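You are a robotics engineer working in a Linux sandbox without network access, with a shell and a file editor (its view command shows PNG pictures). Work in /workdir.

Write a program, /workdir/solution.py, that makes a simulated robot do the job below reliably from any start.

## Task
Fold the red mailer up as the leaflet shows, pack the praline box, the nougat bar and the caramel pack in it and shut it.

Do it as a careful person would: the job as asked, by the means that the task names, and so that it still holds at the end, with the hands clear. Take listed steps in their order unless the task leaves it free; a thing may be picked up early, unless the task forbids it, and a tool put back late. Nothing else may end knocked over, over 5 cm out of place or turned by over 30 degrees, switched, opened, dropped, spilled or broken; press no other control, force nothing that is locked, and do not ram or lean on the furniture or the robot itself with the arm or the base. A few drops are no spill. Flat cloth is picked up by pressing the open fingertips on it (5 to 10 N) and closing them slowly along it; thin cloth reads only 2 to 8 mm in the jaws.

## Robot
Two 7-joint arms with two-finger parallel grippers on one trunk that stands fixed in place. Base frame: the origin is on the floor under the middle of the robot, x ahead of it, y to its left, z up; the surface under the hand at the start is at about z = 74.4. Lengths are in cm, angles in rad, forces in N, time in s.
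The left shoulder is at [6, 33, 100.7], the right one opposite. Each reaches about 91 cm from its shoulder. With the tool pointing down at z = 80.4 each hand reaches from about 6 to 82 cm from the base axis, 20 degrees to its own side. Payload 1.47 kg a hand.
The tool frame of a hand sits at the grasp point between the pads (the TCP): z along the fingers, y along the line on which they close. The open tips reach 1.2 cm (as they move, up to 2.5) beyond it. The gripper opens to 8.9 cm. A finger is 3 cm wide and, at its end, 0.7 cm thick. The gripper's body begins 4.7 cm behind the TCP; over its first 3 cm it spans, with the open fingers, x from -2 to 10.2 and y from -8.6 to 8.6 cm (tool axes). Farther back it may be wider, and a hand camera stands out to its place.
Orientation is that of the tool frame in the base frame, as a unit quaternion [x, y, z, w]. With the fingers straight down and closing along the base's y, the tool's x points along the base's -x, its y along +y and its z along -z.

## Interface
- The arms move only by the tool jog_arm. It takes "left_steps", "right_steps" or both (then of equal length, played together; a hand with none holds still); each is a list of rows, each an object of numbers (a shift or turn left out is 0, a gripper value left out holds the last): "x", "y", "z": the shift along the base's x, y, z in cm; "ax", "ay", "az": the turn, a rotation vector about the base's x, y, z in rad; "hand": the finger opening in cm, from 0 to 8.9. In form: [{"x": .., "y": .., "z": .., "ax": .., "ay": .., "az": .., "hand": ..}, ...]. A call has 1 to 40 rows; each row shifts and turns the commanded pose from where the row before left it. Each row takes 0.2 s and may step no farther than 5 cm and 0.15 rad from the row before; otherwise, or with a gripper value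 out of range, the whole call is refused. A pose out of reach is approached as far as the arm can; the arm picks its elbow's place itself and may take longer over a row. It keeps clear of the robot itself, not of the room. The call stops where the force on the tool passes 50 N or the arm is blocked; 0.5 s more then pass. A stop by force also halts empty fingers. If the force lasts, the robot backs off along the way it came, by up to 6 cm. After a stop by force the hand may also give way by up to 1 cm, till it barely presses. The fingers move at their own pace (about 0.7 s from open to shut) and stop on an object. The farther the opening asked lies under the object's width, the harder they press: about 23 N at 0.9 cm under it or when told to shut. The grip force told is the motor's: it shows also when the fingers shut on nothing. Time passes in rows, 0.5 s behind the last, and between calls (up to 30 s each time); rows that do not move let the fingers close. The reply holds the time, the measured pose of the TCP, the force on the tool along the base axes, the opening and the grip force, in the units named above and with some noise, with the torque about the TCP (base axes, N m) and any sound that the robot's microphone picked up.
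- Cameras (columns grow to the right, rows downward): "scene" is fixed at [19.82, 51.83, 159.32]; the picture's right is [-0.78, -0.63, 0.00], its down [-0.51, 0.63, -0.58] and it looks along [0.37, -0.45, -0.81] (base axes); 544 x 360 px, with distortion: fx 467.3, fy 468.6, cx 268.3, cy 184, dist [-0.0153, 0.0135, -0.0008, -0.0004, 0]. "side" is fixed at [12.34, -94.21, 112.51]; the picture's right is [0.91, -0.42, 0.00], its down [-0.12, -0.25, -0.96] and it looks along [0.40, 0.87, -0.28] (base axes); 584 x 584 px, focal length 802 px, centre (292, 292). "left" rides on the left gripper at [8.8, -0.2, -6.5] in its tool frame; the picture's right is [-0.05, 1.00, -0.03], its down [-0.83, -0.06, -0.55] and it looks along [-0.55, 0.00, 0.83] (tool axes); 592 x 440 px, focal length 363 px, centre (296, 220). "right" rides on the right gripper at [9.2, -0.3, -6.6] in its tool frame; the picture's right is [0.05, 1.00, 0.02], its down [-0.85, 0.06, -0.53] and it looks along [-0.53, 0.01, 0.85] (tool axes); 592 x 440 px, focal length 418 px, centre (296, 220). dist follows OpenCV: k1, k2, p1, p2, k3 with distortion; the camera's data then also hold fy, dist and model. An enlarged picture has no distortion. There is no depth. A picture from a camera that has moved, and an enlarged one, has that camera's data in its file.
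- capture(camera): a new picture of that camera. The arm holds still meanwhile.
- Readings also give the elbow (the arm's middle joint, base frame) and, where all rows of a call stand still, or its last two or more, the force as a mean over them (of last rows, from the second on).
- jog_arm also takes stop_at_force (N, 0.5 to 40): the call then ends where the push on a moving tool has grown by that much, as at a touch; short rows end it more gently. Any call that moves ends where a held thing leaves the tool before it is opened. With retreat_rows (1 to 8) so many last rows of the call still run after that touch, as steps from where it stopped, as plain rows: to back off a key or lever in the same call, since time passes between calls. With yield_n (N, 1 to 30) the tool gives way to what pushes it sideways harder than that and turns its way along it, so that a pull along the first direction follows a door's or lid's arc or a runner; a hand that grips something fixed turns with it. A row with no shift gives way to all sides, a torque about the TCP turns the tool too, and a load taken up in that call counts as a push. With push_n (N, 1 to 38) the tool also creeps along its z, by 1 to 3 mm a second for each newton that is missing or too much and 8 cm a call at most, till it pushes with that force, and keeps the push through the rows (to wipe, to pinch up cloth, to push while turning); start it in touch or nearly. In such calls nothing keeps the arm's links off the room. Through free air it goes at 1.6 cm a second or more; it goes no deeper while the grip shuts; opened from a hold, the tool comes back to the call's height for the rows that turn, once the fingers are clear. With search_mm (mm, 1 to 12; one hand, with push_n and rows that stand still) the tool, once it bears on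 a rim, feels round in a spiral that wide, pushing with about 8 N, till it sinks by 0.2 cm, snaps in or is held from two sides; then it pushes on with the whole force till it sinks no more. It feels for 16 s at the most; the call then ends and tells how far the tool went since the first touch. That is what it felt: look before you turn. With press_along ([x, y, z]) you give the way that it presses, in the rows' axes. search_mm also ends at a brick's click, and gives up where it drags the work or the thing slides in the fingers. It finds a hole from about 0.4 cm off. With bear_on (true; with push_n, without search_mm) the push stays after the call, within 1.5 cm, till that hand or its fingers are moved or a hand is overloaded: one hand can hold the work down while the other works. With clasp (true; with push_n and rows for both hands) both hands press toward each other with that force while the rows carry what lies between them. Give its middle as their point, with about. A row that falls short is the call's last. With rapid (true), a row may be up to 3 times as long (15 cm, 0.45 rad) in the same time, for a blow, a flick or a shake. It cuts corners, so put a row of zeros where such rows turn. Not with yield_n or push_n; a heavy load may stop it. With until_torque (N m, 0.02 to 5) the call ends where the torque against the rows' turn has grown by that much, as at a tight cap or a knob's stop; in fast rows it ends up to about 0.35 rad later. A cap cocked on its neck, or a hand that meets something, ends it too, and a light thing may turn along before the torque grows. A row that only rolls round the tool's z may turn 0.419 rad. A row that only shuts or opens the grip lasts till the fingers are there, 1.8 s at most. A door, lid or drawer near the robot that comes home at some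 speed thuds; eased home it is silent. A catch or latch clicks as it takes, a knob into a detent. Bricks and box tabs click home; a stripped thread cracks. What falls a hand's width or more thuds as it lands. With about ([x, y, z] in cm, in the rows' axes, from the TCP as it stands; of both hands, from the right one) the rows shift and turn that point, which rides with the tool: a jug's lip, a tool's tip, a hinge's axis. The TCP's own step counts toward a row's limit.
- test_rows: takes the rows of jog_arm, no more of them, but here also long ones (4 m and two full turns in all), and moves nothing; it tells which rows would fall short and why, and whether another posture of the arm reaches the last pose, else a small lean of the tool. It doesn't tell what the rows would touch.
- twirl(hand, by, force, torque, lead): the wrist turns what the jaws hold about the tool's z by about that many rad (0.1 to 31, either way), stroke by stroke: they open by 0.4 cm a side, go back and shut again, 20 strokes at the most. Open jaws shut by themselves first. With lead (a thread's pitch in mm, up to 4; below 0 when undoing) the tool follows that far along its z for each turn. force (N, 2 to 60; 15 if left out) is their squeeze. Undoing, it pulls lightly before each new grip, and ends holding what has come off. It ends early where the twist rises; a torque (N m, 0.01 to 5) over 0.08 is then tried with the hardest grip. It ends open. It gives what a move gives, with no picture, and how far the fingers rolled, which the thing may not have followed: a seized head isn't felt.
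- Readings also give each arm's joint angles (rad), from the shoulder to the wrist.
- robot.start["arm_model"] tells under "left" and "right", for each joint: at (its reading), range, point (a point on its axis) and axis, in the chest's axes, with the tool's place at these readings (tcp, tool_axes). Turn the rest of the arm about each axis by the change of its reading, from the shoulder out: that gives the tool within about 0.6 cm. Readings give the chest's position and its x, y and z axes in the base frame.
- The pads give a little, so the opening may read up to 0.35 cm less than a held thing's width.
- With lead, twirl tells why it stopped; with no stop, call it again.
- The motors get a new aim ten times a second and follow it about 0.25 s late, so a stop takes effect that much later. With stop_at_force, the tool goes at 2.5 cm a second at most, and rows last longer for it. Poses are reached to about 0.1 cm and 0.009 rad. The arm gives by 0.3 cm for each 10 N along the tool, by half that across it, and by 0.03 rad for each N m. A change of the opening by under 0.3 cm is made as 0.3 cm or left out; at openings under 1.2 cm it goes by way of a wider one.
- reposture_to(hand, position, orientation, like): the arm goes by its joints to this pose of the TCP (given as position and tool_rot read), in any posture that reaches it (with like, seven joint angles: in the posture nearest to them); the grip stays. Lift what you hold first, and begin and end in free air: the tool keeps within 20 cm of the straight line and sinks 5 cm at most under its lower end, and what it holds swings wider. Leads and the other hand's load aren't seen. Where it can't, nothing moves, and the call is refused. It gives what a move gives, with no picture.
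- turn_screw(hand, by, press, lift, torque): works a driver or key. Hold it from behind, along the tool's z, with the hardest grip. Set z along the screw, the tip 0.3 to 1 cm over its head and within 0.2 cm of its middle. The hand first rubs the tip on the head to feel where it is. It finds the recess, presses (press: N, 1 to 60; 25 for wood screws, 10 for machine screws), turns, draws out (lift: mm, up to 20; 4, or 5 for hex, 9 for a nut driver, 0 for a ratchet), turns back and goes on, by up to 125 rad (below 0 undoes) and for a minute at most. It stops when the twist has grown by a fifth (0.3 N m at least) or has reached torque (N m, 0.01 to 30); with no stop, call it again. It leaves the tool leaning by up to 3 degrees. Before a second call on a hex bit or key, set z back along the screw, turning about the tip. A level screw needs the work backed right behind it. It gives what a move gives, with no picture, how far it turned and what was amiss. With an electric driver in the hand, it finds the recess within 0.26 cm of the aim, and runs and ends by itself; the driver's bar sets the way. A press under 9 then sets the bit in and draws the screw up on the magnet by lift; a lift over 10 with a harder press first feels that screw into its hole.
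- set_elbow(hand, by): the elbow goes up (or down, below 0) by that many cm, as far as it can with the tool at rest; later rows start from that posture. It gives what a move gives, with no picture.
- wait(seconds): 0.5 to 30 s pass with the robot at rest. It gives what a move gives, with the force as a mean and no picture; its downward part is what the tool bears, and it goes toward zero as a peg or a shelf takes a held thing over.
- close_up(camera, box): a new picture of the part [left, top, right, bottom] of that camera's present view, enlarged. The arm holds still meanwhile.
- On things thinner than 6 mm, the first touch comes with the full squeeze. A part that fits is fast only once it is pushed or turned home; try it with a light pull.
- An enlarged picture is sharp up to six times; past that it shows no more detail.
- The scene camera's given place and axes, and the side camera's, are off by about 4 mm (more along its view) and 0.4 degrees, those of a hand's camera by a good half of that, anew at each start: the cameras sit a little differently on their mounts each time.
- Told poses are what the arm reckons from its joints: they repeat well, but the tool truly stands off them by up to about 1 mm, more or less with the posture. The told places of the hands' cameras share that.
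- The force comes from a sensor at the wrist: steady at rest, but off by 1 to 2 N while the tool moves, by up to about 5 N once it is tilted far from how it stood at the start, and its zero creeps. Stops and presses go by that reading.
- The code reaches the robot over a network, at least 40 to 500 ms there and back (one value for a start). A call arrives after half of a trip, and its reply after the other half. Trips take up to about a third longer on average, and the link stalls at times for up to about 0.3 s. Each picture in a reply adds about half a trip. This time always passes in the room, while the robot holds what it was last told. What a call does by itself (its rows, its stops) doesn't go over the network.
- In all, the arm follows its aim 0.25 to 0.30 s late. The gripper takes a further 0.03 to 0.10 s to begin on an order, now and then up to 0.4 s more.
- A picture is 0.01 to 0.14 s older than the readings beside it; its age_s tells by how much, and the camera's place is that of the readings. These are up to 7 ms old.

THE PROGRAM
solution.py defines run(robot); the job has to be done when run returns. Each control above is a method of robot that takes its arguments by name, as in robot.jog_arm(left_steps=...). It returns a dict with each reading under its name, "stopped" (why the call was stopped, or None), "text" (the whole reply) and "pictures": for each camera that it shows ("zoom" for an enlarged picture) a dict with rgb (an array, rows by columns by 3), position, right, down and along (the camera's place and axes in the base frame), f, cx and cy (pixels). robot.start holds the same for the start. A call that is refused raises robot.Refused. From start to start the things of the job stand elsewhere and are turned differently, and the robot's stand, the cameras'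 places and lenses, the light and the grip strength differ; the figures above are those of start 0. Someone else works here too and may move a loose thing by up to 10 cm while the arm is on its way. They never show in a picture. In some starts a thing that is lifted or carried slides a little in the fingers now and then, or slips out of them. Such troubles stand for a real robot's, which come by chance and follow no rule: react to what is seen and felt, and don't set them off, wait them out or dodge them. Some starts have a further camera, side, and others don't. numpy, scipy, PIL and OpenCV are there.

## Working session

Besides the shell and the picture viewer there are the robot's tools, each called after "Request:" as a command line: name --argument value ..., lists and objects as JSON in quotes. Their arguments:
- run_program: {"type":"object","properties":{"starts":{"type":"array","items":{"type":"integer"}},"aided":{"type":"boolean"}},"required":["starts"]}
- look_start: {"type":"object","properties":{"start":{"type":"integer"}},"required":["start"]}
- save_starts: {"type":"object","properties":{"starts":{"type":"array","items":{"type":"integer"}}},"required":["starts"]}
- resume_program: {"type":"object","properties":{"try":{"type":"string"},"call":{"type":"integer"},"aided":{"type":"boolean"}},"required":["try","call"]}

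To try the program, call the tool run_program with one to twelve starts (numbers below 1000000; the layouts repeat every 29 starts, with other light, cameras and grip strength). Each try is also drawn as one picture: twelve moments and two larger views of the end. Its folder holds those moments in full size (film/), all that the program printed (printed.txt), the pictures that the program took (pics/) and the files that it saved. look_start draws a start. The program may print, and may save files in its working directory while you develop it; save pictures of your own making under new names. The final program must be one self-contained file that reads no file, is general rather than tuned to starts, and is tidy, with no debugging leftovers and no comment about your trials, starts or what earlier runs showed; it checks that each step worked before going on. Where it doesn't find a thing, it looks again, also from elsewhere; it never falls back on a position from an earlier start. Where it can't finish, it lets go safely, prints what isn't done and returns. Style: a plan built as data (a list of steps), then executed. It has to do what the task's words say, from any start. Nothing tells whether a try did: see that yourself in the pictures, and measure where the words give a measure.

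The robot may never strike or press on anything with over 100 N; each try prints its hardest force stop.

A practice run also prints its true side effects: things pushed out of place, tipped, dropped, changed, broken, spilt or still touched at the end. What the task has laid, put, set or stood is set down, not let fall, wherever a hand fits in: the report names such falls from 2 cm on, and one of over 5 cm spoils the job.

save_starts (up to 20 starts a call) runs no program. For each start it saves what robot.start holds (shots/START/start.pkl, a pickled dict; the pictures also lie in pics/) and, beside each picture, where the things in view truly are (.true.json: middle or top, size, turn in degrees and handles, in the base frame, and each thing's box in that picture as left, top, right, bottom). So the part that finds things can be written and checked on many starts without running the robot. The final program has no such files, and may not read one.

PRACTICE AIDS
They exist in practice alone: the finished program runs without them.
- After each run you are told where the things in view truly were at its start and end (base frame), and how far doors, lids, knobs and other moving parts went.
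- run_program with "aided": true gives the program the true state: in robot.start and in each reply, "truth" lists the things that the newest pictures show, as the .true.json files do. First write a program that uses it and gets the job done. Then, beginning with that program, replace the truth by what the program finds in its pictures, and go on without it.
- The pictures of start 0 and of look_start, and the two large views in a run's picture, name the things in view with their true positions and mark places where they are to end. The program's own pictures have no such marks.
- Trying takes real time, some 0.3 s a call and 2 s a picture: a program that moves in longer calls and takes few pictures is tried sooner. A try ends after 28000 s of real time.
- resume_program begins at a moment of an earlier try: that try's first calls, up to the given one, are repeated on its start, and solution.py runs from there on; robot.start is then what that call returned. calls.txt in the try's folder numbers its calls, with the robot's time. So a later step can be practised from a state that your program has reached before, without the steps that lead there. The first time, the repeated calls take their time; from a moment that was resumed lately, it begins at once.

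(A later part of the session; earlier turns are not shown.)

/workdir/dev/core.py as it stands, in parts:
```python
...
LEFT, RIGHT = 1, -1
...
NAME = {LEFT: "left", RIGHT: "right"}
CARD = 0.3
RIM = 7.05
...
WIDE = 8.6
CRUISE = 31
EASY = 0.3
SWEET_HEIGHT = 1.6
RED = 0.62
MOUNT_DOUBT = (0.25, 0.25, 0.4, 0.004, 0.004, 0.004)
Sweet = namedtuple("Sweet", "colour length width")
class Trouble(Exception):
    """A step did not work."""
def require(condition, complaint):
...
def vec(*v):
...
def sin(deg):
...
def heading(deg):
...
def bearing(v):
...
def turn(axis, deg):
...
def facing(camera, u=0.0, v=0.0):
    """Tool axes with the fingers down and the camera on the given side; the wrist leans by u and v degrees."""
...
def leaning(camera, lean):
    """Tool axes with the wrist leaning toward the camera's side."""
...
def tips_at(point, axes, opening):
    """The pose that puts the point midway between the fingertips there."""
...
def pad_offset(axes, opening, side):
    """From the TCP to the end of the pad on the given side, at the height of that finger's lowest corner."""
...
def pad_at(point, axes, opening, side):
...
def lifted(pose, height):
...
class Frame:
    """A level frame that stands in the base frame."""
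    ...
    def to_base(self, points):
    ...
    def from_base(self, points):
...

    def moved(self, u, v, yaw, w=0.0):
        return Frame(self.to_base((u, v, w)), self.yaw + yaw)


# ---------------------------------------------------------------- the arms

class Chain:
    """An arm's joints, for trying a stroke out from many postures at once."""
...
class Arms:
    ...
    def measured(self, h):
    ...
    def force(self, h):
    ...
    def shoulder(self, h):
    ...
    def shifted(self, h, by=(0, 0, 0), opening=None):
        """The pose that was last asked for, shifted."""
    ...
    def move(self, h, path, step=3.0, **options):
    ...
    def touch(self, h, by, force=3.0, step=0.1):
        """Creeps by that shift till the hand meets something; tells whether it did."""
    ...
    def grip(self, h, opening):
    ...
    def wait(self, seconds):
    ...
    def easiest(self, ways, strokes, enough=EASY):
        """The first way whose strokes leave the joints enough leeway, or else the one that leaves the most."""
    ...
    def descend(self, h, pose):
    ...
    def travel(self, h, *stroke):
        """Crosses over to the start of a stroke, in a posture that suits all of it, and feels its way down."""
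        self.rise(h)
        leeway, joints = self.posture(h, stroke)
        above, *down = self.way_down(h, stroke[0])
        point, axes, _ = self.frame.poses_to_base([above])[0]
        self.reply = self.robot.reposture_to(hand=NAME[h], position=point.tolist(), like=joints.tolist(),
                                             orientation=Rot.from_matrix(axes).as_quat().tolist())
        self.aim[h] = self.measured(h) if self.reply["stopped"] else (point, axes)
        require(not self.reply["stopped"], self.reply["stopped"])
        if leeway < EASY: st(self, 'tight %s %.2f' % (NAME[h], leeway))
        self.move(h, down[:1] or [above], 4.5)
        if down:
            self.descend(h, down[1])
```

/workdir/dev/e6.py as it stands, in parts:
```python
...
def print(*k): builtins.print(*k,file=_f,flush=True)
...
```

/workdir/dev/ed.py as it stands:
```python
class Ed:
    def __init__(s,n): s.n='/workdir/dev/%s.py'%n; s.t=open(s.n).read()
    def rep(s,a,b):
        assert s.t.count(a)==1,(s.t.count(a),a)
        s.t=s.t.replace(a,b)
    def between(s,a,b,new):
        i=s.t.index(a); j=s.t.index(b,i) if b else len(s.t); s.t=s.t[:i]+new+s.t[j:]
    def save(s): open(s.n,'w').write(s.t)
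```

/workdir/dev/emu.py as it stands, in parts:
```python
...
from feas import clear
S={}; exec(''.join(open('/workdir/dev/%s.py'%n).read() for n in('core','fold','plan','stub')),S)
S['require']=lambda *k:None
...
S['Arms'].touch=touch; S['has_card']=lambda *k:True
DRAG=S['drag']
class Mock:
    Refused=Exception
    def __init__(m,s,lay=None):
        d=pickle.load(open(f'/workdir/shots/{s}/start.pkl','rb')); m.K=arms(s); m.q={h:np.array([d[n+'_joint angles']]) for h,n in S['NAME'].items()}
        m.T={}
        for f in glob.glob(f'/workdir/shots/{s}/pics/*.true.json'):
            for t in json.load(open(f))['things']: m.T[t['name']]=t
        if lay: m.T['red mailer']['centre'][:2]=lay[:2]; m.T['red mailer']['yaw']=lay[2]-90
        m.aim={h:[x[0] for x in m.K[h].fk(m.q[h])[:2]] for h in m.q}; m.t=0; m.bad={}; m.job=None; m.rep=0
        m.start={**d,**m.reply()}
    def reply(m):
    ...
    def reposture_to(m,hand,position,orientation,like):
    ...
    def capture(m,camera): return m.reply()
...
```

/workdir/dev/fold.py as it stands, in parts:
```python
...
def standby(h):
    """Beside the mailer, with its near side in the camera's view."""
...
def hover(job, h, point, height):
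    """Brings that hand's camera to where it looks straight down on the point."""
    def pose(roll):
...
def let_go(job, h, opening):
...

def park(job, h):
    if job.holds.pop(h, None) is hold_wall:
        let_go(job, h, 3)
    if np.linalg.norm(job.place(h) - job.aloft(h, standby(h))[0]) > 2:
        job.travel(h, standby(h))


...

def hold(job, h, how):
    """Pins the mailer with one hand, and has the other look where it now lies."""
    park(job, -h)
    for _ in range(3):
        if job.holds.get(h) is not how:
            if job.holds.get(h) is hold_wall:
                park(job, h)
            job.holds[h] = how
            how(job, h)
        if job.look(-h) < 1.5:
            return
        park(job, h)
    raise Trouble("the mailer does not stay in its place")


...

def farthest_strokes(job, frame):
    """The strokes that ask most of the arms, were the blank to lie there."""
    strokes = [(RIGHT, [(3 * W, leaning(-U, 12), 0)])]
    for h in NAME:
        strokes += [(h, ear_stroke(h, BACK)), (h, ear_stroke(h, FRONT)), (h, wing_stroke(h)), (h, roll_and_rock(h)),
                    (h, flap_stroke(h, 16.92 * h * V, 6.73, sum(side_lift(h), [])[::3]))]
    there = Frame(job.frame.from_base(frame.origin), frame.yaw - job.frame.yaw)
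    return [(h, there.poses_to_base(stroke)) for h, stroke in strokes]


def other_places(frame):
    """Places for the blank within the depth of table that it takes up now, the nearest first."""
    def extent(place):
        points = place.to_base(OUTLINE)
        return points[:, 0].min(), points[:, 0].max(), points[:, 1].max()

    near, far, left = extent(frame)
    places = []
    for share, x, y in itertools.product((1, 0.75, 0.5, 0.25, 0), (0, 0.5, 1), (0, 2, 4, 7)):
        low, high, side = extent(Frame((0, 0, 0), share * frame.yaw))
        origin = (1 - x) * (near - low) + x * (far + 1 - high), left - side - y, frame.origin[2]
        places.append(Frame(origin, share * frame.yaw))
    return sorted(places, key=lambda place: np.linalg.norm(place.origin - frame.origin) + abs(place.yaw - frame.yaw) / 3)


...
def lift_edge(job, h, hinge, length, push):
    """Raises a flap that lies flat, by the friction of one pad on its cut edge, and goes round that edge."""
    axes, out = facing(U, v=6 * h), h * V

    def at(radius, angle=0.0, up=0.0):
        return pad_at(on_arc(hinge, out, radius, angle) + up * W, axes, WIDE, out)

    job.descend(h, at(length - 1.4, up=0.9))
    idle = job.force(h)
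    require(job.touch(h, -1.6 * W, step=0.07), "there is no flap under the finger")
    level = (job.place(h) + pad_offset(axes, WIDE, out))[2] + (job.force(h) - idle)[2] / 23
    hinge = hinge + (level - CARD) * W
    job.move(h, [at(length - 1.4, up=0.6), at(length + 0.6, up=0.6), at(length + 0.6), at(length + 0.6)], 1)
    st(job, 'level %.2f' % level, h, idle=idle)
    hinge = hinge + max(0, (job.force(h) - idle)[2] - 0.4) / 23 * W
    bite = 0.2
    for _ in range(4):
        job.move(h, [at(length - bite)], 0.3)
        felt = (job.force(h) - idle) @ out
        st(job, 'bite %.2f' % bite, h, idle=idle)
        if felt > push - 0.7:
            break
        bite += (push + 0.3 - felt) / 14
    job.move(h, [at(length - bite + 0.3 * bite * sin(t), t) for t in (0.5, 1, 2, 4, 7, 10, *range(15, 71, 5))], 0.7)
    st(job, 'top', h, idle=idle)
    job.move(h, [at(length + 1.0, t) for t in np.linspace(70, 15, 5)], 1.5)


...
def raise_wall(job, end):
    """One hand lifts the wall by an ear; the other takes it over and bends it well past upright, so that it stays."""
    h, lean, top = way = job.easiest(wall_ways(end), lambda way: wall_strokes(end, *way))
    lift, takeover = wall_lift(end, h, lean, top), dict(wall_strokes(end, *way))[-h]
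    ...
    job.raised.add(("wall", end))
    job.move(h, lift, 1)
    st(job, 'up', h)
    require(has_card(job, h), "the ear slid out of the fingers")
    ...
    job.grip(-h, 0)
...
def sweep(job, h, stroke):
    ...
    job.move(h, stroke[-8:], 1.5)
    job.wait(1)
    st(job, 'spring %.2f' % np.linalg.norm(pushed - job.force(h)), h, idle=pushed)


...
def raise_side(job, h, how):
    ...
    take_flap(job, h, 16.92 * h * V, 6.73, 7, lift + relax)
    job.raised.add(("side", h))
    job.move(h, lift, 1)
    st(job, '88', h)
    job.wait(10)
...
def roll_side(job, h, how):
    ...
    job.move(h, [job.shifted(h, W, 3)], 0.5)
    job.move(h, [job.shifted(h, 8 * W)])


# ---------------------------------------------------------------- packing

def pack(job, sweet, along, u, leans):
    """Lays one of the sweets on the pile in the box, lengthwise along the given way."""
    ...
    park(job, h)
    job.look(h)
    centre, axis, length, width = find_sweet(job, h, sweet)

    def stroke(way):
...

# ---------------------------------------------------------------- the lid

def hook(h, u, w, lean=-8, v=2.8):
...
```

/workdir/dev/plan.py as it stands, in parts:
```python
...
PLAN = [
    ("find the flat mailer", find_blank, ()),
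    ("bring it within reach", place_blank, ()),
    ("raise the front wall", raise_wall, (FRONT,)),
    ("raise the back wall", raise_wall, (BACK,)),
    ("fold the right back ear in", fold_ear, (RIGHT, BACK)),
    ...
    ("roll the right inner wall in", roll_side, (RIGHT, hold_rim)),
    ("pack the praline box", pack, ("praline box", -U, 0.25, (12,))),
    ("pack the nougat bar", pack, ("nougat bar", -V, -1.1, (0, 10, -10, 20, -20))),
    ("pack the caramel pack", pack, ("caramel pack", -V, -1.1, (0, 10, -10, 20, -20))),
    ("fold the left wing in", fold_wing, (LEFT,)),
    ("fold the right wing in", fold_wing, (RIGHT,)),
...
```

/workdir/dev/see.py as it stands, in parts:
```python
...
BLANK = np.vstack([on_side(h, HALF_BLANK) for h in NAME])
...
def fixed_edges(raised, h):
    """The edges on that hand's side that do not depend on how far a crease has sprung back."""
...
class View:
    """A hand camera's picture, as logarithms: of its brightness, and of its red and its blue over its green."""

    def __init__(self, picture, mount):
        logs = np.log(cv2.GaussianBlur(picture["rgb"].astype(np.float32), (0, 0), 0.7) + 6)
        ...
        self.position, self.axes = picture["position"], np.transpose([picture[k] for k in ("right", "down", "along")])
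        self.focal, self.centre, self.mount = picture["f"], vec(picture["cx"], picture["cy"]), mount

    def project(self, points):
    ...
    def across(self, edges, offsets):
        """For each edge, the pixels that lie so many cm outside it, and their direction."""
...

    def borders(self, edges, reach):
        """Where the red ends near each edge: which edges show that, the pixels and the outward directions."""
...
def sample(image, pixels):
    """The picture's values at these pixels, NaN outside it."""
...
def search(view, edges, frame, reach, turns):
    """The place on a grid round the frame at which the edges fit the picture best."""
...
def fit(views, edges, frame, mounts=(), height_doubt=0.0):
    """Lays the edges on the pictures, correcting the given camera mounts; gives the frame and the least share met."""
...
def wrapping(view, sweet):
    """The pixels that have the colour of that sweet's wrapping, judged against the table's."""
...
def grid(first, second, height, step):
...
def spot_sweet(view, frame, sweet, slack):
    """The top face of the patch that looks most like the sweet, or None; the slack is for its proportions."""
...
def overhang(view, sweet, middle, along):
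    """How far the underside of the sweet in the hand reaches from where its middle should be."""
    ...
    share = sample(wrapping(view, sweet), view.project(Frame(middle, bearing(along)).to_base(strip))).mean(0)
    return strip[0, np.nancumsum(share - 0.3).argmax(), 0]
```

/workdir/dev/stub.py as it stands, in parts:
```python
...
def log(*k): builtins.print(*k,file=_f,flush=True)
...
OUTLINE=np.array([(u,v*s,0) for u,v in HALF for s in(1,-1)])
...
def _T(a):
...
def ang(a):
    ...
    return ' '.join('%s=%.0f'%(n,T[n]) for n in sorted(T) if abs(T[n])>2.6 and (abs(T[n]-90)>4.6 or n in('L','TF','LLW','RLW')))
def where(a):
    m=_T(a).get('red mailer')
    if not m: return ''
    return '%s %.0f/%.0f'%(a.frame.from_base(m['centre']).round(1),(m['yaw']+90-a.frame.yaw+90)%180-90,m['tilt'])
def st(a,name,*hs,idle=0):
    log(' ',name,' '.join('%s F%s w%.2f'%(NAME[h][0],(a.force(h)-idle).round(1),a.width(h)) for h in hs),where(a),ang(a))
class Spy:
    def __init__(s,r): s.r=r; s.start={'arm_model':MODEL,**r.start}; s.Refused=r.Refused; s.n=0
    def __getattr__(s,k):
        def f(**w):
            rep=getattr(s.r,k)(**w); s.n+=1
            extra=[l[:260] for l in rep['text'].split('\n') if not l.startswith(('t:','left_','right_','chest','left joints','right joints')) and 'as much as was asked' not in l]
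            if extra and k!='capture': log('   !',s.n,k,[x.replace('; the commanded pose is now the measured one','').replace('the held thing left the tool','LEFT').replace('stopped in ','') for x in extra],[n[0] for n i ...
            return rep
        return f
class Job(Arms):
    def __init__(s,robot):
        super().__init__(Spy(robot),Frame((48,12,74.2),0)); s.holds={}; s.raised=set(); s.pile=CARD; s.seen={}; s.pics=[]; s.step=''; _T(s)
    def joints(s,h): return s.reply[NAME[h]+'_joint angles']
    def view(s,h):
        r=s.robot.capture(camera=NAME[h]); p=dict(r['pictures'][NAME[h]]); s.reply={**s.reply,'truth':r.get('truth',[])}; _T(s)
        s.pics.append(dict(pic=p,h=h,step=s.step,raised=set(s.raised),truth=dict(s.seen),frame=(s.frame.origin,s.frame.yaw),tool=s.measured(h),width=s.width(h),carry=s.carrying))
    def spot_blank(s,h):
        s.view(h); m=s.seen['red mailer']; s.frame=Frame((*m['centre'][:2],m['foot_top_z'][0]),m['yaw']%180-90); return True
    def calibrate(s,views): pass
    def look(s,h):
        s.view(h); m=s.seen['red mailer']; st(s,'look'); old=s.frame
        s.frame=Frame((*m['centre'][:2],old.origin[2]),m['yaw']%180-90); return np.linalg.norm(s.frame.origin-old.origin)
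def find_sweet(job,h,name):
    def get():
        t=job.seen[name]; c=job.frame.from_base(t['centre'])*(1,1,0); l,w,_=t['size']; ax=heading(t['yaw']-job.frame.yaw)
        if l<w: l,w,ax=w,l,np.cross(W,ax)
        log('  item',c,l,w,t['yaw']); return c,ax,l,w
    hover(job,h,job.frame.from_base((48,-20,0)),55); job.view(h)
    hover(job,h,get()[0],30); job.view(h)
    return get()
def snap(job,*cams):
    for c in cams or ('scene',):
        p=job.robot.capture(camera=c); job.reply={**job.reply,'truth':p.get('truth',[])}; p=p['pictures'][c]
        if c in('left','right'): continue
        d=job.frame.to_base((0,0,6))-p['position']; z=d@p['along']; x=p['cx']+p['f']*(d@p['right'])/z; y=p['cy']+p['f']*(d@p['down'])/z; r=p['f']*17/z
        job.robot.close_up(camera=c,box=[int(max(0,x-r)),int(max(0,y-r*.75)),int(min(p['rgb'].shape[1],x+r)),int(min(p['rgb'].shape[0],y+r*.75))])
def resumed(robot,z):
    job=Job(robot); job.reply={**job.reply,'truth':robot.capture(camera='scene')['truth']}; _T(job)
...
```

```bash
cd /workdir/dev && cp core.py fold.py stub.py plan.py old/ --backup=numbered && python3 - <<'EOF'
from ed import Ed
e=Ed('core')
e.rep('''        self.reply = self.robot.reposture_to(hand=NAME[h], position=point.tolist(), like=joints.tolist(),
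                                             orientation=Rot.from_matrix(axes).as_quat().tolist())
''','''        self.reply = self.robot.reposture_to(hand=NAME[h], position=point.tolist(), like=joints.tolist(),
                                             orientation=Rot.from_matrix(axes).as_quat().tolist())
''')
e.rep('''    def moved(self, u, v, yaw, w=0.0):
        return Frame(self.to_base((u, v, w)), self.yaw + yaw)
''','''    def moved(self, u, v, yaw, w=0.0):
        return Frame(self.to_base((u, v, w)), self.yaw + yaw)

    def distance(self, other):
        return np.linalg.norm(other.origin - self.origin) + abs(other.yaw - self.yaw) / 3
''')
e.save()

e=Ed('see')
e.rep("def __init__(self, picture, mount):","def __init__(self, picture, mount, table=None):")
e.rep('''        self.focal, self.centre, self.mount = picture["f"], vec(picture["cx"], picture["cy"]), mount
''','''        self.focal, self.centre = picture["f"], vec(picture["cx"], picture["cy"])
        self.mount, self.table = mount, table
''')
e.rep('''    def borders(self''','''    def surroundings(self, edges):
        """The red and the blue of the lighter half of what lies outside the edges."""
        light, red, blue = (sample(image, self.across(edges, 1.5)[0]) for image in (self.light, self.red, self.blue))
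        lit = light > np.nanmedian(light) - 0.2
        return np.median(red[lit]), np.median(blue[lit])

    def borders(self''')
e.t+='''

class Job(Arms):
    """The arms and their cameras, with what is known of the mailer."""

    def __init__(self, robot):
        super().__init__(robot, WORKPLACE)
        self.mounts, self.tables = {h: np.zeros(6) for h in NAME}, {}
        self.holds, self.raised = {}, set()

    def view(self, h):
        return View(self.robot.capture(camera=NAME[h])["pictures"][NAME[h]], self.mounts[h], self.tables.get(h))

    def look(self, h, share=0.6):
        """Takes the mailer's place from a new picture; tells whether that share of its edges is there."""
        view, edges = self.view(h), fixed_edges(self.raised, h)
        frame, met = fit([view], edges, search(view, edges, self.frame, 12.5, range(-24, 25, 4)))
        if met > share:
            self.frame = frame
        st(self, 'look %s %.2f' % (NAME[h], met))
        return met > share

    def share(self, view, mask, points):
        """The share of these places that the mask covers in the picture."""
        return np.mean(sample(mask.astype(np.float32), view.project(self.frame.to_base(points))) > 0.5)
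'''
e.rep("return strip[0, np.nancumsum(share - 0.3).argmax(), 0]","return strip[0, np.nancumsum(share - 0.3).argmax(), 0] + 0.15")
e.save()

e=Ed('core')
e.rep('''

# ---------------------------------------------------------------- the arms''','''

WORKPLACE = Frame((48, 12, 74.2), 0)


# ---------------------------------------------------------------- the arms''')
e.save()

e=Ed('fold')
e.between('def hold(job','def farthest_strokes','''def locate(job, h):
    """Has that hand find the mailer from beside it, or else from higher up; gives how far it has moved."""
    first = job.frame
    for _ in range(4):
        park(job, h)
        last = job.frame
        if not job.look(h):
            job.travel(h, lifted(standby(h), 46))
            require(job.look(h), "the mailer is not to be seen as it should be by now")
        elif job.frame.distance(last) < 3:
            return job.frame.distance(first)
    raise Trouble("the mailer's place stays uncertain")


def hold(job, h, how):
    """Pins the mailer with one hand, and has the other look where it now lies."""
    for _ in range(3):
        if job.holds.get(h) is not how:
            if job.holds.get(h) is hold_wall:
                park(job, h)
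            locate(job, -h)
            job.holds[h] = how
            how(job, h)
        if locate(job, -h) < 2:
            return
        park(job, h)
    raise Trouble("the mailer does not stay in its place")


def feel_card(job, h, axes):
    """Touches the flat card with the outer finger; gives the height of its upper face."""
    idle = job.force(h)
    require(job.touch(h, -2 * W, step=0.07), "there is no card under the finger")
    return (job.place(h) + pad_offset(axes, WIDE, h * V))[2] + (job.force(h) - idle)[2] / 23


# ---------------------------------------------------------------- finding and placing the blank

def spot_blank(job):
    job.frame = WORKPLACE
    hover(job, RIGHT, vec(0, -38, 0), 55)
    for u, v in ((0, 6), (12, 12), (-8, 0), (10, -6)):
        hover(job, LEFT, vec(u, v, 0), 55)
        view = job.view(LEFT)
        frame, met = fit([view], BLANK, search(view, BLANK, WORKPLACE.moved(u, v, 0), 25, range(-90, 91, 4)), (), 1)
        if met > 0.6:
            return frame
    raise Trouble("the flat mailer is not to be seen")


def find_blank(job):
    """Finds the flat mailer, and learns from four views of it and a touch how the cameras sit on their mounts."""
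    job.frame, views = spot_blank(job), []
    for h in NAME:
        hover(job, h, vec(6, 4 * h, 0), 42)
        views.append(job.view(h))
        job.tables[h] = views[-1].surroundings(job.frame.to_base(BLANK))
        park(job, h)
        views.append(job.view(h))
    axes = facing(U, v=6)
    job.frame, met = fit(views, BLANK, job.frame, job.mounts.values(), 1)
    require(met > 0.6, "the views of the flat mailer do not agree")
    job.travel(LEFT, pad_at((0, 8, CARD + 1.2), axes, WIDE, V))
    level = feel_card(job, LEFT, axes) - CARD - 0.09
    job.frame, _ = fit(views, BLANK, job.frame.moved(0, 0, 0, level), job.mounts.values())
    st(job, 'found %.2f dz %.2f' % (met, level))


''')
e.rep("points = place.to_base(OUTLINE)","points = place.to_base(BLANK[:, 0])")
e.rep("key=lambda place: np.linalg.norm(place.origin - frame.origin) + abs(place.yaw - frame.yaw) / 3)","key=frame.distance)")
e.rep("""        park(job, h)
    job.look(LEFT)
""","""        park(job, h)
""")
e.rep("""    require(job.touch(h, -1.6 * W, step=0.07), "there is no flap under the finger")
    level = (job.place(h) + pad_offset(axes, WIDE, out))[2] + (job.force(h) - idle)[2] / 23
""","""    level = feel_card(job, h, axes)
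""")
e.rep("""    job.wait(1)
    st(job, 'spring %.2f' % np.linalg.norm(pushed - job.force(h)), h, idle=pushed)
""","""    job.wait(3)
    st(job, 'spring %.2f' % np.linalg.norm(pushed - job.force(h)), h, idle=pushed)
    require(np.linalg.norm(pushed - job.force(h)) > 0.28, "the flap did not come along")
""")
e.rep("""    job.raised.add(("side", h))
    job.move(h, lift, 1)
    st(job, '88', h)""","""    job.move(h, lift, 1)
    st(job, '88', h)""")
e.rep("""    job.move(h, [job.shifted(h, 8 * W)])
""","""    job.move(h, [job.shifted(h, 8 * W)])
    job.raised.add(("side", h))
    for hand in (h, -h):
        park(job, hand)
    require(job.look(h, 0.8), "the side wall springs open again")
""")
e.between("def pack(","\n# ---------------------------------------------------------------- the lid",'''def find_sweet(job, h, sweet):
    """Looks the table over, then measures the sweet from close above; other spots get round any glare."""
    for spot in ((0, -32), (12, -20), (-12, -40), (12, -44), (-10, -18), (6, -4)):
        hover(job, h, job.frame.from_base(WORKPLACE.to_base((*spot, 0))), 55)
        if rough := spot_sweet(job.view(h), job.frame, sweet, 1):
            inward = heading(bearing(job.shoulder(h) - rough[0]))
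            for aside in (0 * U, 9 * inward, 9 * np.cross(W, inward), -9 * np.cross(W, inward)):
                hover(job, h, rough[0] + aside, 30)
                if top := spot_sweet(job.view(h), job.frame, sweet, 0.35):
                    st(job, 'item %s %.0f %.2f %.2f' % (job.frame.to_base(top[0])[:2], bearing(top[1]) + job.frame.yaw, *top[2:]))
                    return top
    raise Trouble("it is not to be seen")


def carry_stroke(middle, axis, width, along, goal, way):
    """From the grasp low over the table, turning clear of the box, then over the rim and down to the goal."""
    turning, lean, longer, sign = way
    axes = leaning(sign * axis, lean)
    grasp = tips_at(middle + (0.5 + 1.25 * abs(sin(lean))) * W, axes, width)[0]
    angle = (bearing(along) - bearing(sign * axis) + 180) % 360 - 180
    angle -= longer * 360 * np.sign(angle)
    clear = vec(grasp[0] if turning is None else turning, np.clip(grasp[1], -40, -29), 6.5)
    place = goal + turn(W, angle) @ (grasp - middle)
    return ([(point, axes, None) for point in (grasp, vec(*grasp[:2], 6.5))]
            + [(clear, turn(W, t) @ axes, None) for t in np.linspace(0, angle, 4)]
            + [(point, leaning(along, lean), None) for point in
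               (vec(place[0], -23, 6.5), vec(place[0], -19, 11.5), vec(*place[:2], 11.5), place)])


def set_down(job, h, pose, width):
    job.descend(h, (pose[0] + 0.9 * W, *pose[1:]))
    job.carrying = False
    require(job.touch(h, -(pose[0][2] - 0.5) * W, 2), "it does not come to rest")
    st(job, 'laid %.2f' % (job.place(h)[2] - pose[0][2]), h)
    job.grip(h, width + 0.7)
    job.move(h, [job.shifted(h, 9 * W)], 1.5)


def is_packed(job, h, sweet, goal):
    locate(job, h)
    view = job.view(h)
    share = job.share(view, wrapping(view, sweet), grid((-5, 4), (-3, 8), goal[2] + SWEET_HEIGHT, 0.2))
    st(job, 'packed %.2f' % share)
    return share > 0.06


def pack(job, sweet, along, goal, leans):
    """Lays a sweet on the pile in the box, lengthwise along the given way; if it sits badly, it is put back."""
    h = RIGHT
    park(job, -h)
    if is_packed(job, h, sweet, goal):
        return
    middle, axis, length, width = find_sweet(job, h, sweet)
    axis = axis * np.sign(axis @ middle)
    stroke = partial(carry_stroke, middle, axis, width, along, goal)
    signs = [sign for sign in (1, -1) if sign > 0 or np.any(np.abs(middle - 11 * axis)[:2] > (11, 18))]
    way = job.easiest(itertools.product((None, 8, 18), leans, (0, 1), signs), lambda way: [(h, stroke(way))])
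    pick, *carry, put = stroke(way)
    job.travel(h, (*pick[:2], width + 1.8), *carry, put)
    held = job.grip(h, width - 0.7)
    st(job, 'picked', h)
    require(abs(held - width) < 0.5, "it is not between the fingers")
    job.carrying = True
    job.move(h, carry)
    under = job.frame.to_base(goal + carry[-1][0] - put[0])
    slid = overhang(job.view(h), sweet, under, job.frame.axes @ along) - length / 2
    st(job, 'slid %.2f' % slid, h)
    known = job.frame
    if job.look(-h) and job.frame.distance(known) < 0.6:
        job.frame = known
    shift = -slid * along * (abs(slid) > 0.3)
    job.move(h, [(carry[-1][0] + shift, *put[1:])])
    if abs(slid) > 1.6 or job.move(h, [(put[0] + shift + 1.2 * W, *put[1:])], 0.5, stop_at_force=5):
        job.move(h, carry[::-1])
        set_down(job, h, pick, width)
        raise Trouble("it does not go into the box")
    set_down(job, h, (put[0] + shift, *put[1:]), width)
    require(is_packed(job, h, sweet, goal), "it is not in the box")

''')
e.rep('''    job.look(h)
    job.look(-h)
''','''    for hand in NAME:
        require(job.look(hand, 0.8), "the tuck is not inside")
    view = job.view(h)
    st(job, 'gape %.2f' % job.share(view, view.red > RED, grid((-5, -1), (10.2, 10.8), RIM, 0.2) * (1, -h, 1)))
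    require(job.share(view, view.red > RED, grid((-5, -1), (10.2, 10.8), RIM, 0.2) * (1, -h, 1)) < 0.3, "the lid gapes")
''')
e.save()

e=Ed('plan')
e.between('    ("pack the praline','    ("fold the left wing','''    ("pack the praline box", pack, (Sweet("blue", 10, 5.4), -U, vec(0.25, 0, 0.3), (12,))),
    ("pack the nougat bar", pack, (Sweet("yellow", 11, 3.5), -V, vec(-1.1, 0, 1.9), (0, 10, -10, 20, -20))),
    ("pack the caramel pack", pack, (Sweet("green", 8.6, 4.6), -V, vec(-1.1, 0, 3.5), (0, 10, -10, 20, -20))),
''')
e.t+='''

def stand_back(job):
    """Lets go of whatever is held and takes both hands out of the way."""
    job.carrying, job.holds = False, {}
    for h in sorted(NAME, key=lambda h: -job.place(h)[2]):
        for action in (release, park):
            try:
                action(job, h)
            except (Trouble, job.robot.Refused) as trouble:
                print(f"The {NAME[h]} hand could not stand back: {trouble}")


def attempt(job, what, step, arguments):
    for _ in range(TRIES):
        try:
            st(job, '==' + what)
            step(job, *arguments)
            return True
        except (Trouble, job.robot.Refused) as trouble:
            st(job, 'TROUBLE %s' % trouble, LEFT, RIGHT)
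            print(f"Could not {what}: {trouble}")
            stand_back(job)
    return False


def run(robot):
    job = Job(robot)
    for done, step in enumerate(PLAN):
        if not attempt(job, *step):
            print("Not done:", "; ".join(what for what, _, _ in PLAN[done:]))
            return
    print("The mailer is folded, packed and shut.")
'''
e.save()
e=Ed('core'); e.rep("EASY = 0.3\n","EASY = 0.3\nTRIES = 4\n"); e.save()
e=Ed('fold'); e.rep('''def park(''','''def release(job, h):
    if job.place(h)[2] < 20:
        let_go(job, h, job.width(h) + 1.5)


def park('''); e.save()

e=Ed('stub')
e.between("HALF=","MODEL=","")
e.between("def where","class Spy",'''def where(a):
    m=_T(a).get('red mailer')
    if not m: return ''
    return '%s %.0f/%.0f'%(a.frame.from_base(m['centre']).round(1),(m['yaw']+90-a.frame.yaw+90)%180-90,m['tilt'])
def st(a,name,*hs,idle=0):
    if name[:2]=='==': a.step=name[2:]; return log('==',a.step,a.robot.n,round(a.reply['t']))
    if name.startswith('TROUBLE'):
        log('  joints',a.joints(1),a.joints(-1),a.place(1),a.place(-1))
        for c in('side','scene'):
            try: a.robot.capture(camera=c)
            except Exception: pass
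    if name.startswith(('item','laid','slid')) and a.step[9:] in _T(a):
        t=a.seen[a.step[9:]]; name+=' true %s %s %s'%(t['centre'] if name[0]=='i' else a.frame.from_base(t['centre']).round(1),t['yaw'],t['size'][:2])
    log(' ',name,' '.join('%s F%s w%.2f'%(NAME[h][0],(a.force(h)-idle).round(1),a.width(h)) for h in hs),where(a),ang(a))
''')
e.between("class Job(Arms)","def snap",'''Job0=Job
class Job(Job0):
    def __init__(s,robot):
        global JOB; JOB=s
        super().__init__(Spy(robot)); s.seen={}; s.pics=[]; s.step=''; _T(s)
    def joints(s,h): return s.reply[NAME[h]+'_joint angles']
    def view(s,h):
        r=s.robot.capture(camera=NAME[h]); p=dict(r['pictures'][NAME[h]]); s.reply={**s.reply,'truth':r.get('truth',[])}; _T(s)
        s.pics.append(dict(pic=p,h=h,step=s.step,raised=set(s.raised),truth=dict(s.seen),frame=(s.frame.origin,s.frame.yaw),tool=s.measured(h),width=s.width(h),carry=s.carrying,mounts=s.mounts,tables=s.tables,n=s.robot.n))
        return View(p,s.mounts[h],s.tables.get(h))
''')
e.between("def resumed",None,'''run0=run
def guarded(f):
    try: f()
    except Exception: builtins.print('CRASH'); log(traceback.format_exc()[-1200:])
    log('STATE',dict(mounts={h:m.round(4).tolist() for h,m in JOB.mounts.items()},tables={h:np.round(t,2).tolist() for h,t in JOB.tables.items()},z=round(JOB.frame.origin[2],2)))
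    pickle.dump(JOB.pics,open('pics.pkl','wb'))
def run(robot): guarded(lambda:run0(robot))
''')
e.save()
EOF
sed -i 's/cat core.py fold.py/cat core.py see.py fold.py/' mk
python3 - <<'EOF'
import sys; sys.path.insert(0,'/workdir/dev')
from ed import Ed
e=Ed('emu')
e.rep("in('core','fold','plan','stub')","in('core','see','fold','plan','stub')")
e.rep("DRAG=S['drag']","""DRAG=S['drag']
def true_frame(job): m=job.robot.r.T['red mailer']; return S['Frame']((*m['centre'][:2],m['foot_top_z'][0]),m['yaw']%180-90)
def look(s,h,share=0): s.frame=true_frame(s); return True
class FV:
    red=np.zeros(1)
    def surroundings(s,e): return 0,0
def spot(view,frame,sweet,slack):
    job=S['JOB']; t=job.robot.r.T[job.step[9:]]; return frame.from_base(t['centre'])*(1,1,0),S['heading'](t['yaw']-frame.yaw),*t['size'][:2]
def is_packed(job,h,sweet,goal): S['locate'](job,h); return False
S['Job'].look=look; S['Job'].view=lambda s,h:FV(); S['Job'].share=lambda *k:0
S.update(search=lambda *k:0,fit=lambda *k:(true_frame(S['JOB']),1),spot_sweet=spot,overhang=lambda v,s,*k:s.length/2,is_packed=is_packed,feel_card=lambda *k:.39)""")
e.save()
EOF
cd ..; dev/mk; python3 -m pyflakes solution.py 2>&1 | head; time dev/emu
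```

```text
python3.13: No module named pyflakes
0 (42.8, 3.3, 3) t=918 rep=62 {rfw (-1,15,60)} {rbw (1,25,70)} 
      [pack praline box R j1]
1 (34.1, 10.9, -30) t=964 rep=65 {biwr 0.28 <Frame object at 0x7f951f3a6390>} ->[34. 10.] -15 {rfw (-1,15,60)} {rbw (-1,25,70)} 
      [roll left inner wall R j7]
2 (40.9, 18.4, 0) t=920 rep=62 {rfw (-1,25,70)} {rbw (1,35,70)} 
3 (49.6, 13, 12) t=922 rep=62 {rfw (-1,25,70)} {rbw (1,35,70)} 
4 (56.7, 24.1, -47) t=977 rep=67 ->[52. 20.] -12 {biwr right 0.14} {rfw (-1,25,70)} {rbw (1,15,60)} 
5 (44.7, 23.1, -15) t=921 rep=62 {rfw (-1,25,70)} {rbw (1,25,70)} 
6 (44.1, 17.1, 0) t=920 rep=62 {rfw (-1,25,70)} {rbw (1,35,70)} 
7 (48.7, 26.7, 8) t=934 rep=62 {rfw (-1,35,70)} {rbw (1,35,80)} {ppb 0.28 (None,12,0,-1)} 
8 (51.7, 10.4, -3) t=928 rep=62 {rfw (-1,25,70)} {rbw (1,25,70)} 
9 (43.8, 24.8, 19) t=927 rep=62 {rfw (-1,35,70)} {rbw 0.22 (1,35,70)} 
10 (37.6, 21.8, 3) t=968 rep=67 {biwr 0.25 <Frame object at 0x7f6608da9190>} ->[39. 22.] 2 {rfw (-1,25,70)} {rbw (1,25,70)} 
11 (47.9, 18.8, -3) t=919 rep=62 {rfw (-1,25,70)} {rbw (1,25,70)} 
12 (34.3, 18.2, 3) t=972 rep=67 {biwr 0.17 <Frame object at 0x7f6608de26f0>} ->[36. 11.] 0 {rfw (-1,15,60)} {rbw (1,25,60)} 
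      [fold left front ear  L j4]
13 (52, 21.2, -2) t=921 rep=62 {rfw (-1,25,70)} {rbw (1,25,70)} 
14 (36.1, 13.7, -22) t=920 rep=60 {rfw (-1,15,60)} {rbw (-1,25,70)} 
real	1m6.694s
user	2m2.486s
sys	0m0.196s
```

Request:
run_program --starts '[31]' --aided true

```text
start 31: the program ran to its end; ended at 1012 s after 461 calls; force stops 0; side effects: none; picture: runs/070_start31/film.png
truly, at the start (base frame, cm): red mailer middle [40.9, 18.4, 74.5], turned -90.0 degrees; praline box middle [37.1, -18.7, 75.1], turned 132.0 degrees; red mailer inside top [41.3, 18.4, 74.6], turned -90.0 degrees; nougat bar middle [48.2, -23.3, 75.1], turned -150.0 degrees; caramel pack middle [63.7, -15.8, 75.1], turned 79.0 degrees; red mailer back wall middle [50.2, 18.4, 74.5], turned to -0.0 degrees (shut 90.0, open 0.0); red mailer front wall middle [31.5, 18.4, 74.5], turned to 0.0 degrees (shut 90.0, open 0.0); red mailer right inner wall middle [40.8, -1.9, 74.5], turned to 0.0 degrees (shut 90.0, open 0.0); red mailer left outer wall middle [40.9, 31.2, 74.5], turned to -0.0 degrees (shut 90.0, open 0.0); red mailer right outer wall middle [40.8, 5.6, 74.5], turned to -0.0 degrees (shut 90.0, open 0.0); red mailer left back ear middle [50.1, 30.0, 74.5], turned to 0.0 degrees (shut 90.0, open 0.0); red mailer right back ear middle [50.1, 6.7, 74.5], turned to 0.0 degrees (shut 90.0, open 0.0); red mailer left front ear middle [31.7, 30.0, 74.5], turned to -0.0 degrees (shut 90.0, open 0.0); red mailer right front ear middle [31.6, 6.8, 74.5], turned to -0.0 degrees (shut 90.0, open 0.0); red mailer left wall top middle [40.9, 35.0, 74.5], turned to 0.0 degrees (shut 90.0, open 0.0); red mailer right wall top middle [40.8, 1.8, 74.5], turned to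 0.0 degrees (shut 90.0, open 0.0)
truly, at the end (base frame, cm): red mailer middle [41.7, 19.1, 74.5], turned -89.0 degrees; praline box middle [41.9, 19.0, 75.4], turned -179.0 degrees; red mailer inside top [42.1, 19.1, 74.6], turned -89.0 degrees; nougat bar middle [40.5, 19.1, 77.0], turned -89.0 degrees; caramel pack middle [40.4, 19.0, 78.6], turned 91.0 degrees; red mailer left wall top middle [41.5, 28.1, 81.4], turned to 87.1 degrees (shut 90.0, open 0.0); red mailer right wall top middle [41.9, 10.0, 81.4], turned to 86.9 degrees (shut 90.0, open 0.0); red mailer left outer wall middle [41.5, 28.4, 78.0], turned to 89.6 degrees (shut 90.0, open 0.0); red mailer right outer wall middle [41.9, 9.7, 78.0], turned to 89.6 degrees (shut 90.0, open 0.0); red mailer right front ear middle [38.6, 10.0, 77.8], turned to 89.5 degrees (shut 90.0, open 0.0); red mailer left lid wing middle [41.7, 26.8, 78.7], turned to 101.0 degrees (shut 90.0, open 0.0); red mailer right lid wing middle [42.1, 11.3, 78.7], turned to 100.4 degrees (shut 90.0, open 0.0); red mailer left inner wall middle [41.5, 27.7, 78.0], turned to 92.3 degrees (shut 90.0, open 0.0); red mailer right inner wall middle [41.9, 10.4, 78.0], turned to 92.5 degrees (shut 90.0, open 0.0); red mailer left front ear middle [38.2, 28.0, 77.8], turned to 89.5 degrees (shut 90.0, open 0.0); red mailer left back ear middle [44.7, 28.1, 77.8], turned to 89.5 degrees (shut 90.0, open 0.0)
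truly, parts that move: red mailer back wall turns from 90 (shut) to 0 (open) degrees: -0 at the start, -0.1 to 132.3 on the way, 90.5 at the end; red mailer front wall turns from 90 (shut) to 0 (open) degrees: 0 at the start, 0 to 132.7 on the way, 89.4 at the end; red mailer right inner wall turns from 90 (shut) to 0 (open) degrees: 0 at the start, 0 to 130.6 on the way, 92.5 at the end; red mailer left outer wall turns from 90 (shut) to 0 (open) degrees: -0 at the start, -0 to 90.5 on the way, 89.6 at the end; red mailer right outer wall turns from 90 (shut) to 0 (open) degrees: -0 at the start, -6.7 to 90.5 on the way, 89.6 at the end; red mailer left back ear turns from 90 (shut) to 0 (open) degrees: 0 at the start, 0 to 155.4 on the way, 89.5 at the end; red mailer right back ear turns from 90 (shut) to 0 (open) degrees: 0 at the start, -3.1 to 152.9 on the way, 89.5 at the end; red mailer left front ear turns from 90 (shut) to 0 (open) degrees: -0 at the start, -2.5 to 157 on the way, 89.5 at the end
The mailer is folded, packed and shut.
```

```bash
cd /workdir && dev/l | cut -c1-125
```

```text
#### runs/070_start31
== find the flat mailer 0 0
  found 0.89 dz 0.14   
== bring it within reach 22 39
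== raise the front wall 31 53
  up r F[-2.6 -0.5  2. ] w0.33  FW=70 RFE=65
  both l F[ 0.9 -0.4  1.7] w1.27 r F[0.1 0.  0.2] w0.33  FW=70 RFE=64
  one l F[ 0.9 -0.3  5.1] w0.28 r F[-0.2  0.4 -0.1] w5.00 [-1.7  0.   0.2] 0/0 RFE=36
  over l F[-0.8 -0.7  4.1] w0.28 [ 0.2 -0.1  0.5] 1/2 FW=132 RFE=8 ROW=-7
== raise the back wall 63 126
  up l F[ 3.6 -1.1 -1.3] w0.33  BW=69 FW=78 LBE=65 RFE=16
  both r F[ 0.5 -0.1  0.2] w0.33 l F[-1.  -0.2  1.4] w0.33  BW=68 LBE=65
  one r F[ 0.4 -0.5  1.1] w0.33 l F[-0.1 -0.  -0.2] w5.05  LBE=34
  over r F[ 1.8 -0.2  3.5] w0.35 [-0.1  0.3  0.9] -0/4 BW=130 FW=78 RBE=-3 RFE=16
== fold the right back ear in 105 218
  swept r F[-0.6 -0.6 -0.2] w0.00  BW=60 FW=78 LBE=16 RBE=153 RFE=16
  spring 0.66 r F[ 0.5  0.3 -0.3] w0.00  BW=56 FW=78 LBE=16 RFE=16
== fold the right front ear in 124 270
  swept r F[0.4 0.1 0.3] w0.00  BW=58 FW=67 LBE=16 RFE=158
  spring 0.62 r F[-0.5 -0.2 -0.3] w0.00  BW=58 FW=67 LBE=16 RBE=74
== fold the left back ear in 136 307
  swept l F[-0.7 -0.   0.5] w0.00  BW=61 FW=67 LBE=155 RBE=74
  spring 0.47 l F[ 0.3 -0.3 -0.2] w0.00  BW=61 FW=67 RBE=74
== fold the left front ear in 157 359
  swept l F[ 0.3 -0.4  0.5] w0.00  BW=61 FW=67 LFE=157 RBE=74
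  spring 0.62 l F[-0.6  0.1 -0.1] w0.00  BW=59 FW=67 LBE=75 RBE=74
== raise the left side wall 169 397
  88 l F[ 1.2  0.8 -1.5] w0.33  BW=59 FW=67 LIW=7 RBE=74
  55 l F[ 1.8 -2.5 -3. ] w0.33  BW=59 FW=67 LIW=22 LOW=60 RBE=74
== roll the left inner wall in 193 454
  rolled l F[-0.3 -4.2  4.7] w1.55  LIW=129 LWT=40 RBE=84
  press 0 5.05 l F[ 0.1 -0.1  6.6] w1.12  LIW=122 LWT=54 RBE=84
  press 0 4.16 l F[0.5 0.5 4.6] w1.07  LIW=121 LWT=57 RBE=84
  press 5 3.68 l F[-0.   0.7  8.5] w1.25  LIW=120 LWT=60 RBE=84
   ! 212 jog_arm ['heard: click, click'] ['l'] [-7.0, -1.0, 28.4] [-0.5, -0.3, 6.0] [([40.8, 18.8], -90.0)]
  press 5 3.35 l F[-7.  -1.1 28.4] w1.32  LIW=98 LWT=82 RBE=84
   ! 215 jog_arm ['row 1 (left hand): LEFT'] ['l'] [-2.4, -0.4, 6.3] [-0.2, 0.6, 5.4] [([40.9, 18.9], -91.0)]
  home 3.27 l F[-2.4 -0.4  6.3] w1.07  RBE=83
== raise the right side wall 224 531
  88 r F[-3.6 -3.7 -0.8] w0.33  RIW=10 RWT=-3
  55 r F[-0.   0.3 -1.8] w0.28  RIW=24 ROW=60
== roll the right inner wall in 252 594
  rolled r F[0.5 5.  3.4] w1.60  RIW=131 RWT=37
  press 0 4.99 r F[0.7 1.1 3.4] w1.12  RIW=122 RWT=55
  press 0 3.65 r F[-1.4 -2.   4.5] w1.15  RIW=122 RWT=56
  press 5 3.44 r F[-4.5 -5.7 11.2] w1.15  RIW=106 RWT=74
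   ! 270 jog_arm ['heard: click, click', 'row 4 (right hand): LEFT'] ['r'] [-3.3, 0.0, 26.6] [-1.5, -2.0, 2.5] [([41.0, 19.0]
   ! 272 jog_arm ['row 1 (right hand): LEFT'] ['r'] [-3.3, -0.2, 26.0] [0.8, -0.5, -0.2] [([41.0, 19.0], -91.0)]
  press 5 3.30 r F[ 0.8 -0.5 -0.2] w1.12  
  home 3.24 r F[ -9.2 -13.8  27.9] w1.27  
== pack the praline box 284 654
  packed 0.00   
  picked r F[-0.   0.1 -0.8] w5.45  
  slid 0.08 true [ 0.2 -0.1  9.4] 179.0 [10.3, 5.5] r F[ 0.3 -0.2 -1.2] w5.45  
  laid -0.00 true [ 0.2 -0.1  1.1] 179.0 [10.3, 5.5] r F[ 0.2  0.  -0.5] w5.45  
  packed 0.49   
== pack the nougat bar 317 708
  packed 0.00   
  picked r F[ 0.1 -0.1 -0.5] w3.52  
  slid -0.01 true [-1.1  0.   9.4] -91.0 [11.8, 3.6] r F[-0.1 -0.3 -1.2] w3.52  
  laid -0.13 true [-1.2  0.1  2.7] -91.0 [11.8, 3.6] r F[-0.3 -0.5  0.2] w3.52  
  packed 0.35   
== pack the caramel pack 350 761
  packed 0.00   
  picked r F[-0.   0.3  1. ] w4.72  
  slid 0.07 true [-1.1 -0.1  9.4] 89.0 [8.9, 4.8] r F[ 0.2  0.1 -1.2] w4.72  
  laid 0.04 true [-1.2  0.   4.3] 89.0 [8.9, 4.8] r F[ 0.2 -0.1  0. ] w4.72  
  packed 0.36   
== fold the left wing in 378 805
  swept l F[-1.7 -0.4  0.9] w0.00  L=-4 LLW=169
  spring 1.53 l F[ 1.4  0.1 -0.6] w0.00  LLW=101
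== fold the right wing in 392 848
  swept r F[-0.6 -0.2 -0.4] w0.00  L=-4 LLW=101 RLW=168
  spring 1.09 r F[ 1.  -0.3 -0.3] w0.00  LLW=101 RLW=101
== shut the lid 412 902
  down r F[ 0.1 -0.6  0.3] w0.00 l F[-0.7 -0.   8.7] w8.12  L=83 LLW=101 TF=3
  firm r F[ 0.3 -0.1  0.3] w0.00 l F[-4.3  1.1 28.6] w8.60  L=82 LLW=101 TF=3
  bent [-5.8  -3.33 10.44] r F[-1.8 -0.2  0.2] w0.00 l F[-4.   0.6 28.6] w8.60  L=44 LLW=101 RLW=100 TF=113
  horn [-6.06 -3.3   9.43] r F[-2.4  0.2 12.8] w0.00  LLW=101 RLW=100 TF=110
  pressed to 50 l F[2.1 0.6 4. ] w0.00 r F[-3.8 -1.7 14.5] w0.00  L=53 LLW=101 RLW=100 TF=110
  tilted r F[-1.6 -3.2 14.1] w0.00 l F[ 0.4 -0.1  2.2] w0.00  L=52 LLW=101 RLW=100 TF=111
  pressed to 69 l F[ 0.8 -0.6  3.4] w0.00 r F[-1.8 -3.3 14.4] w0.00  L=69 LLW=101 RLW=100 TF=113
  pressed to 86 l F[ 0.1 -0.5  1.2] w0.00 r F[ 0.4 -0.3 -0.5] w8.65 [ 0.4 -0.1  0.2] 2/0 L=87 LLW=101 RLW=100 TF=93
  home -0.09 l F[-0.8 -0.1  1.8] w0.00 [0.4 0.  0.2] 2/0 L=92 LLW=101 RLW=100 TF=88
  gape 0.00   LLW=101 RLW=100
STATE {'mounts': {1: [0.1408, 0.2587, -0.19, -0.0012, 0.0028, 0.0041], -1: [0.1085, 0.39, -0.5088, -0.002, 0.0024, 0.0002]}, 
```

View /workdir/runs/070_start31/film.png

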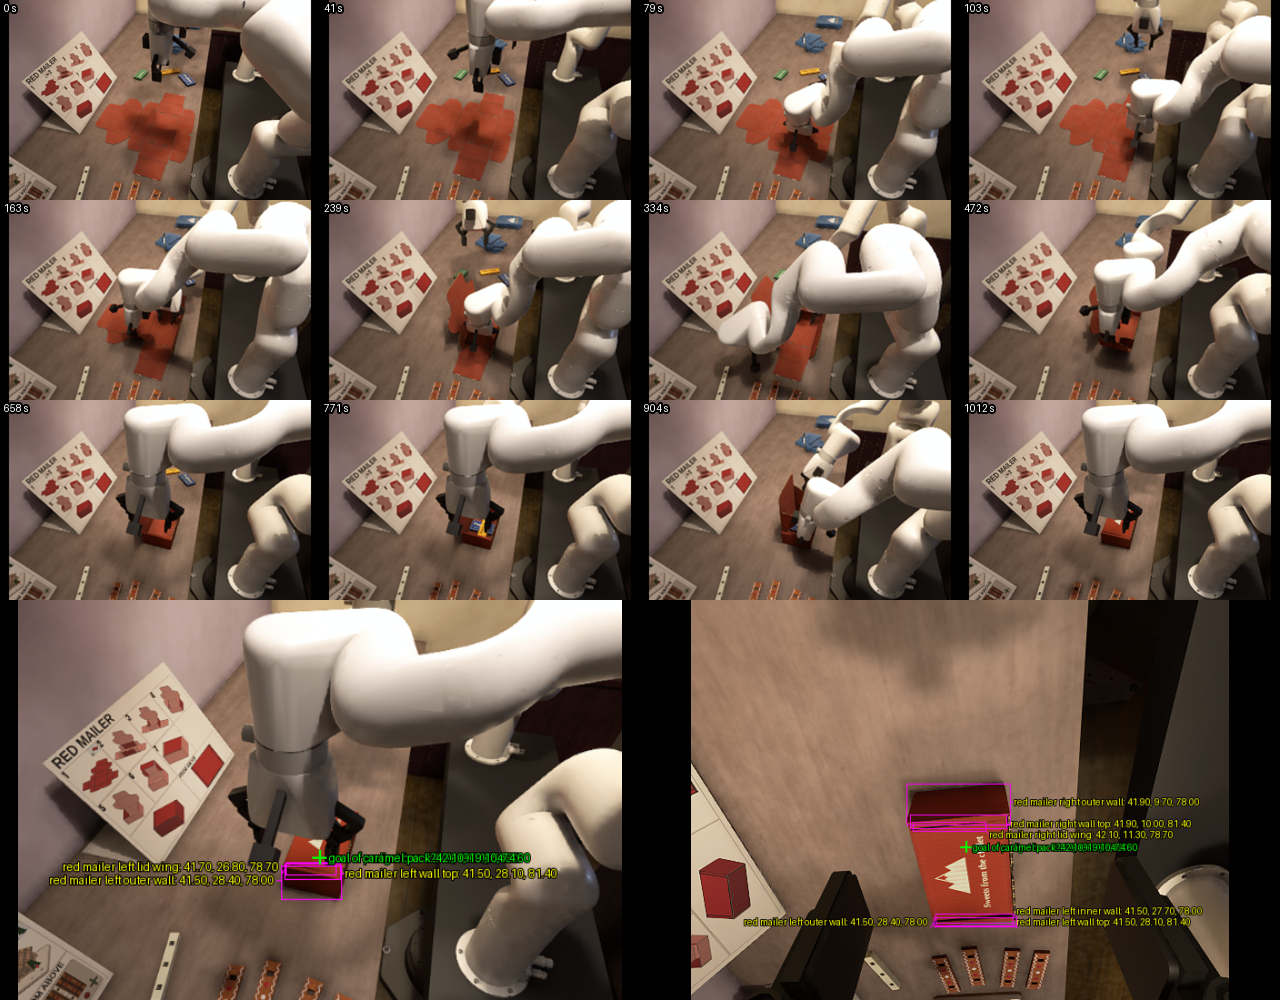

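```bash
cd /workdir && cat > dev/s <<'EOF'
#!/usr/bin/env python3
import sys,glob,re,os
n=sys.argv[1] if len(sys.argv)>1 else sorted(os.listdir('/workdir/runs'))[-1][:3]
for d in sorted(glob.glob('/workdir/runs/%s*'%n)):
    t=open(d+'/log.txt').read(); f=lambda p:' '.join(re.findall(p,t))
    rolls=[(re.findall(r'(?:press \d+|hardest)',r),'click' in r) for r in re.findall(r'== roll.*?(?=\n==|\Z)',t,re.S)]
    looks=sorted(re.findall(r'look \w+ (\S+)',t))
    print(d.split('_')[1],'found',f(r'found (\S+ dz \S+)'),'drags',t.count('dragged'),'takes',t.count('taken'),'looks',*looks[:3],'spring',f(r'spring (\S+)'),'rolls',*['%d%s'%(len(a),'c'*c) for a,c in rolls],'slid',f(r'slid (\S+)'),'packed',f(r'packed (0.(?!00)\d+)'),'bent',f(r'bent .*? r F\[ *(\S+)'),'home',f(r'home (-?0\S+)'),'gape',f(r'gape (\S+)'))
    step=''
    for l in t.split('\n'):
        if l[:2]=='==': step=l
        if 'TROUBLE' in l or 'Error' in l: print('   ',step,l[:230])
EOF
chmod +x dev/s; dev/s
```

```text
start31 found 0.89 dz 0.14 drags 0 takes 4 looks 0.96 0.96 0.97 spring 0.66 0.62 0.47 0.62 1.53 1.09 rolls 4c 4c slid 0.08 -0.01 0.07 packed 0.49 0.35 0.36 bent -1.8 home -0.09 gape 0.00
```

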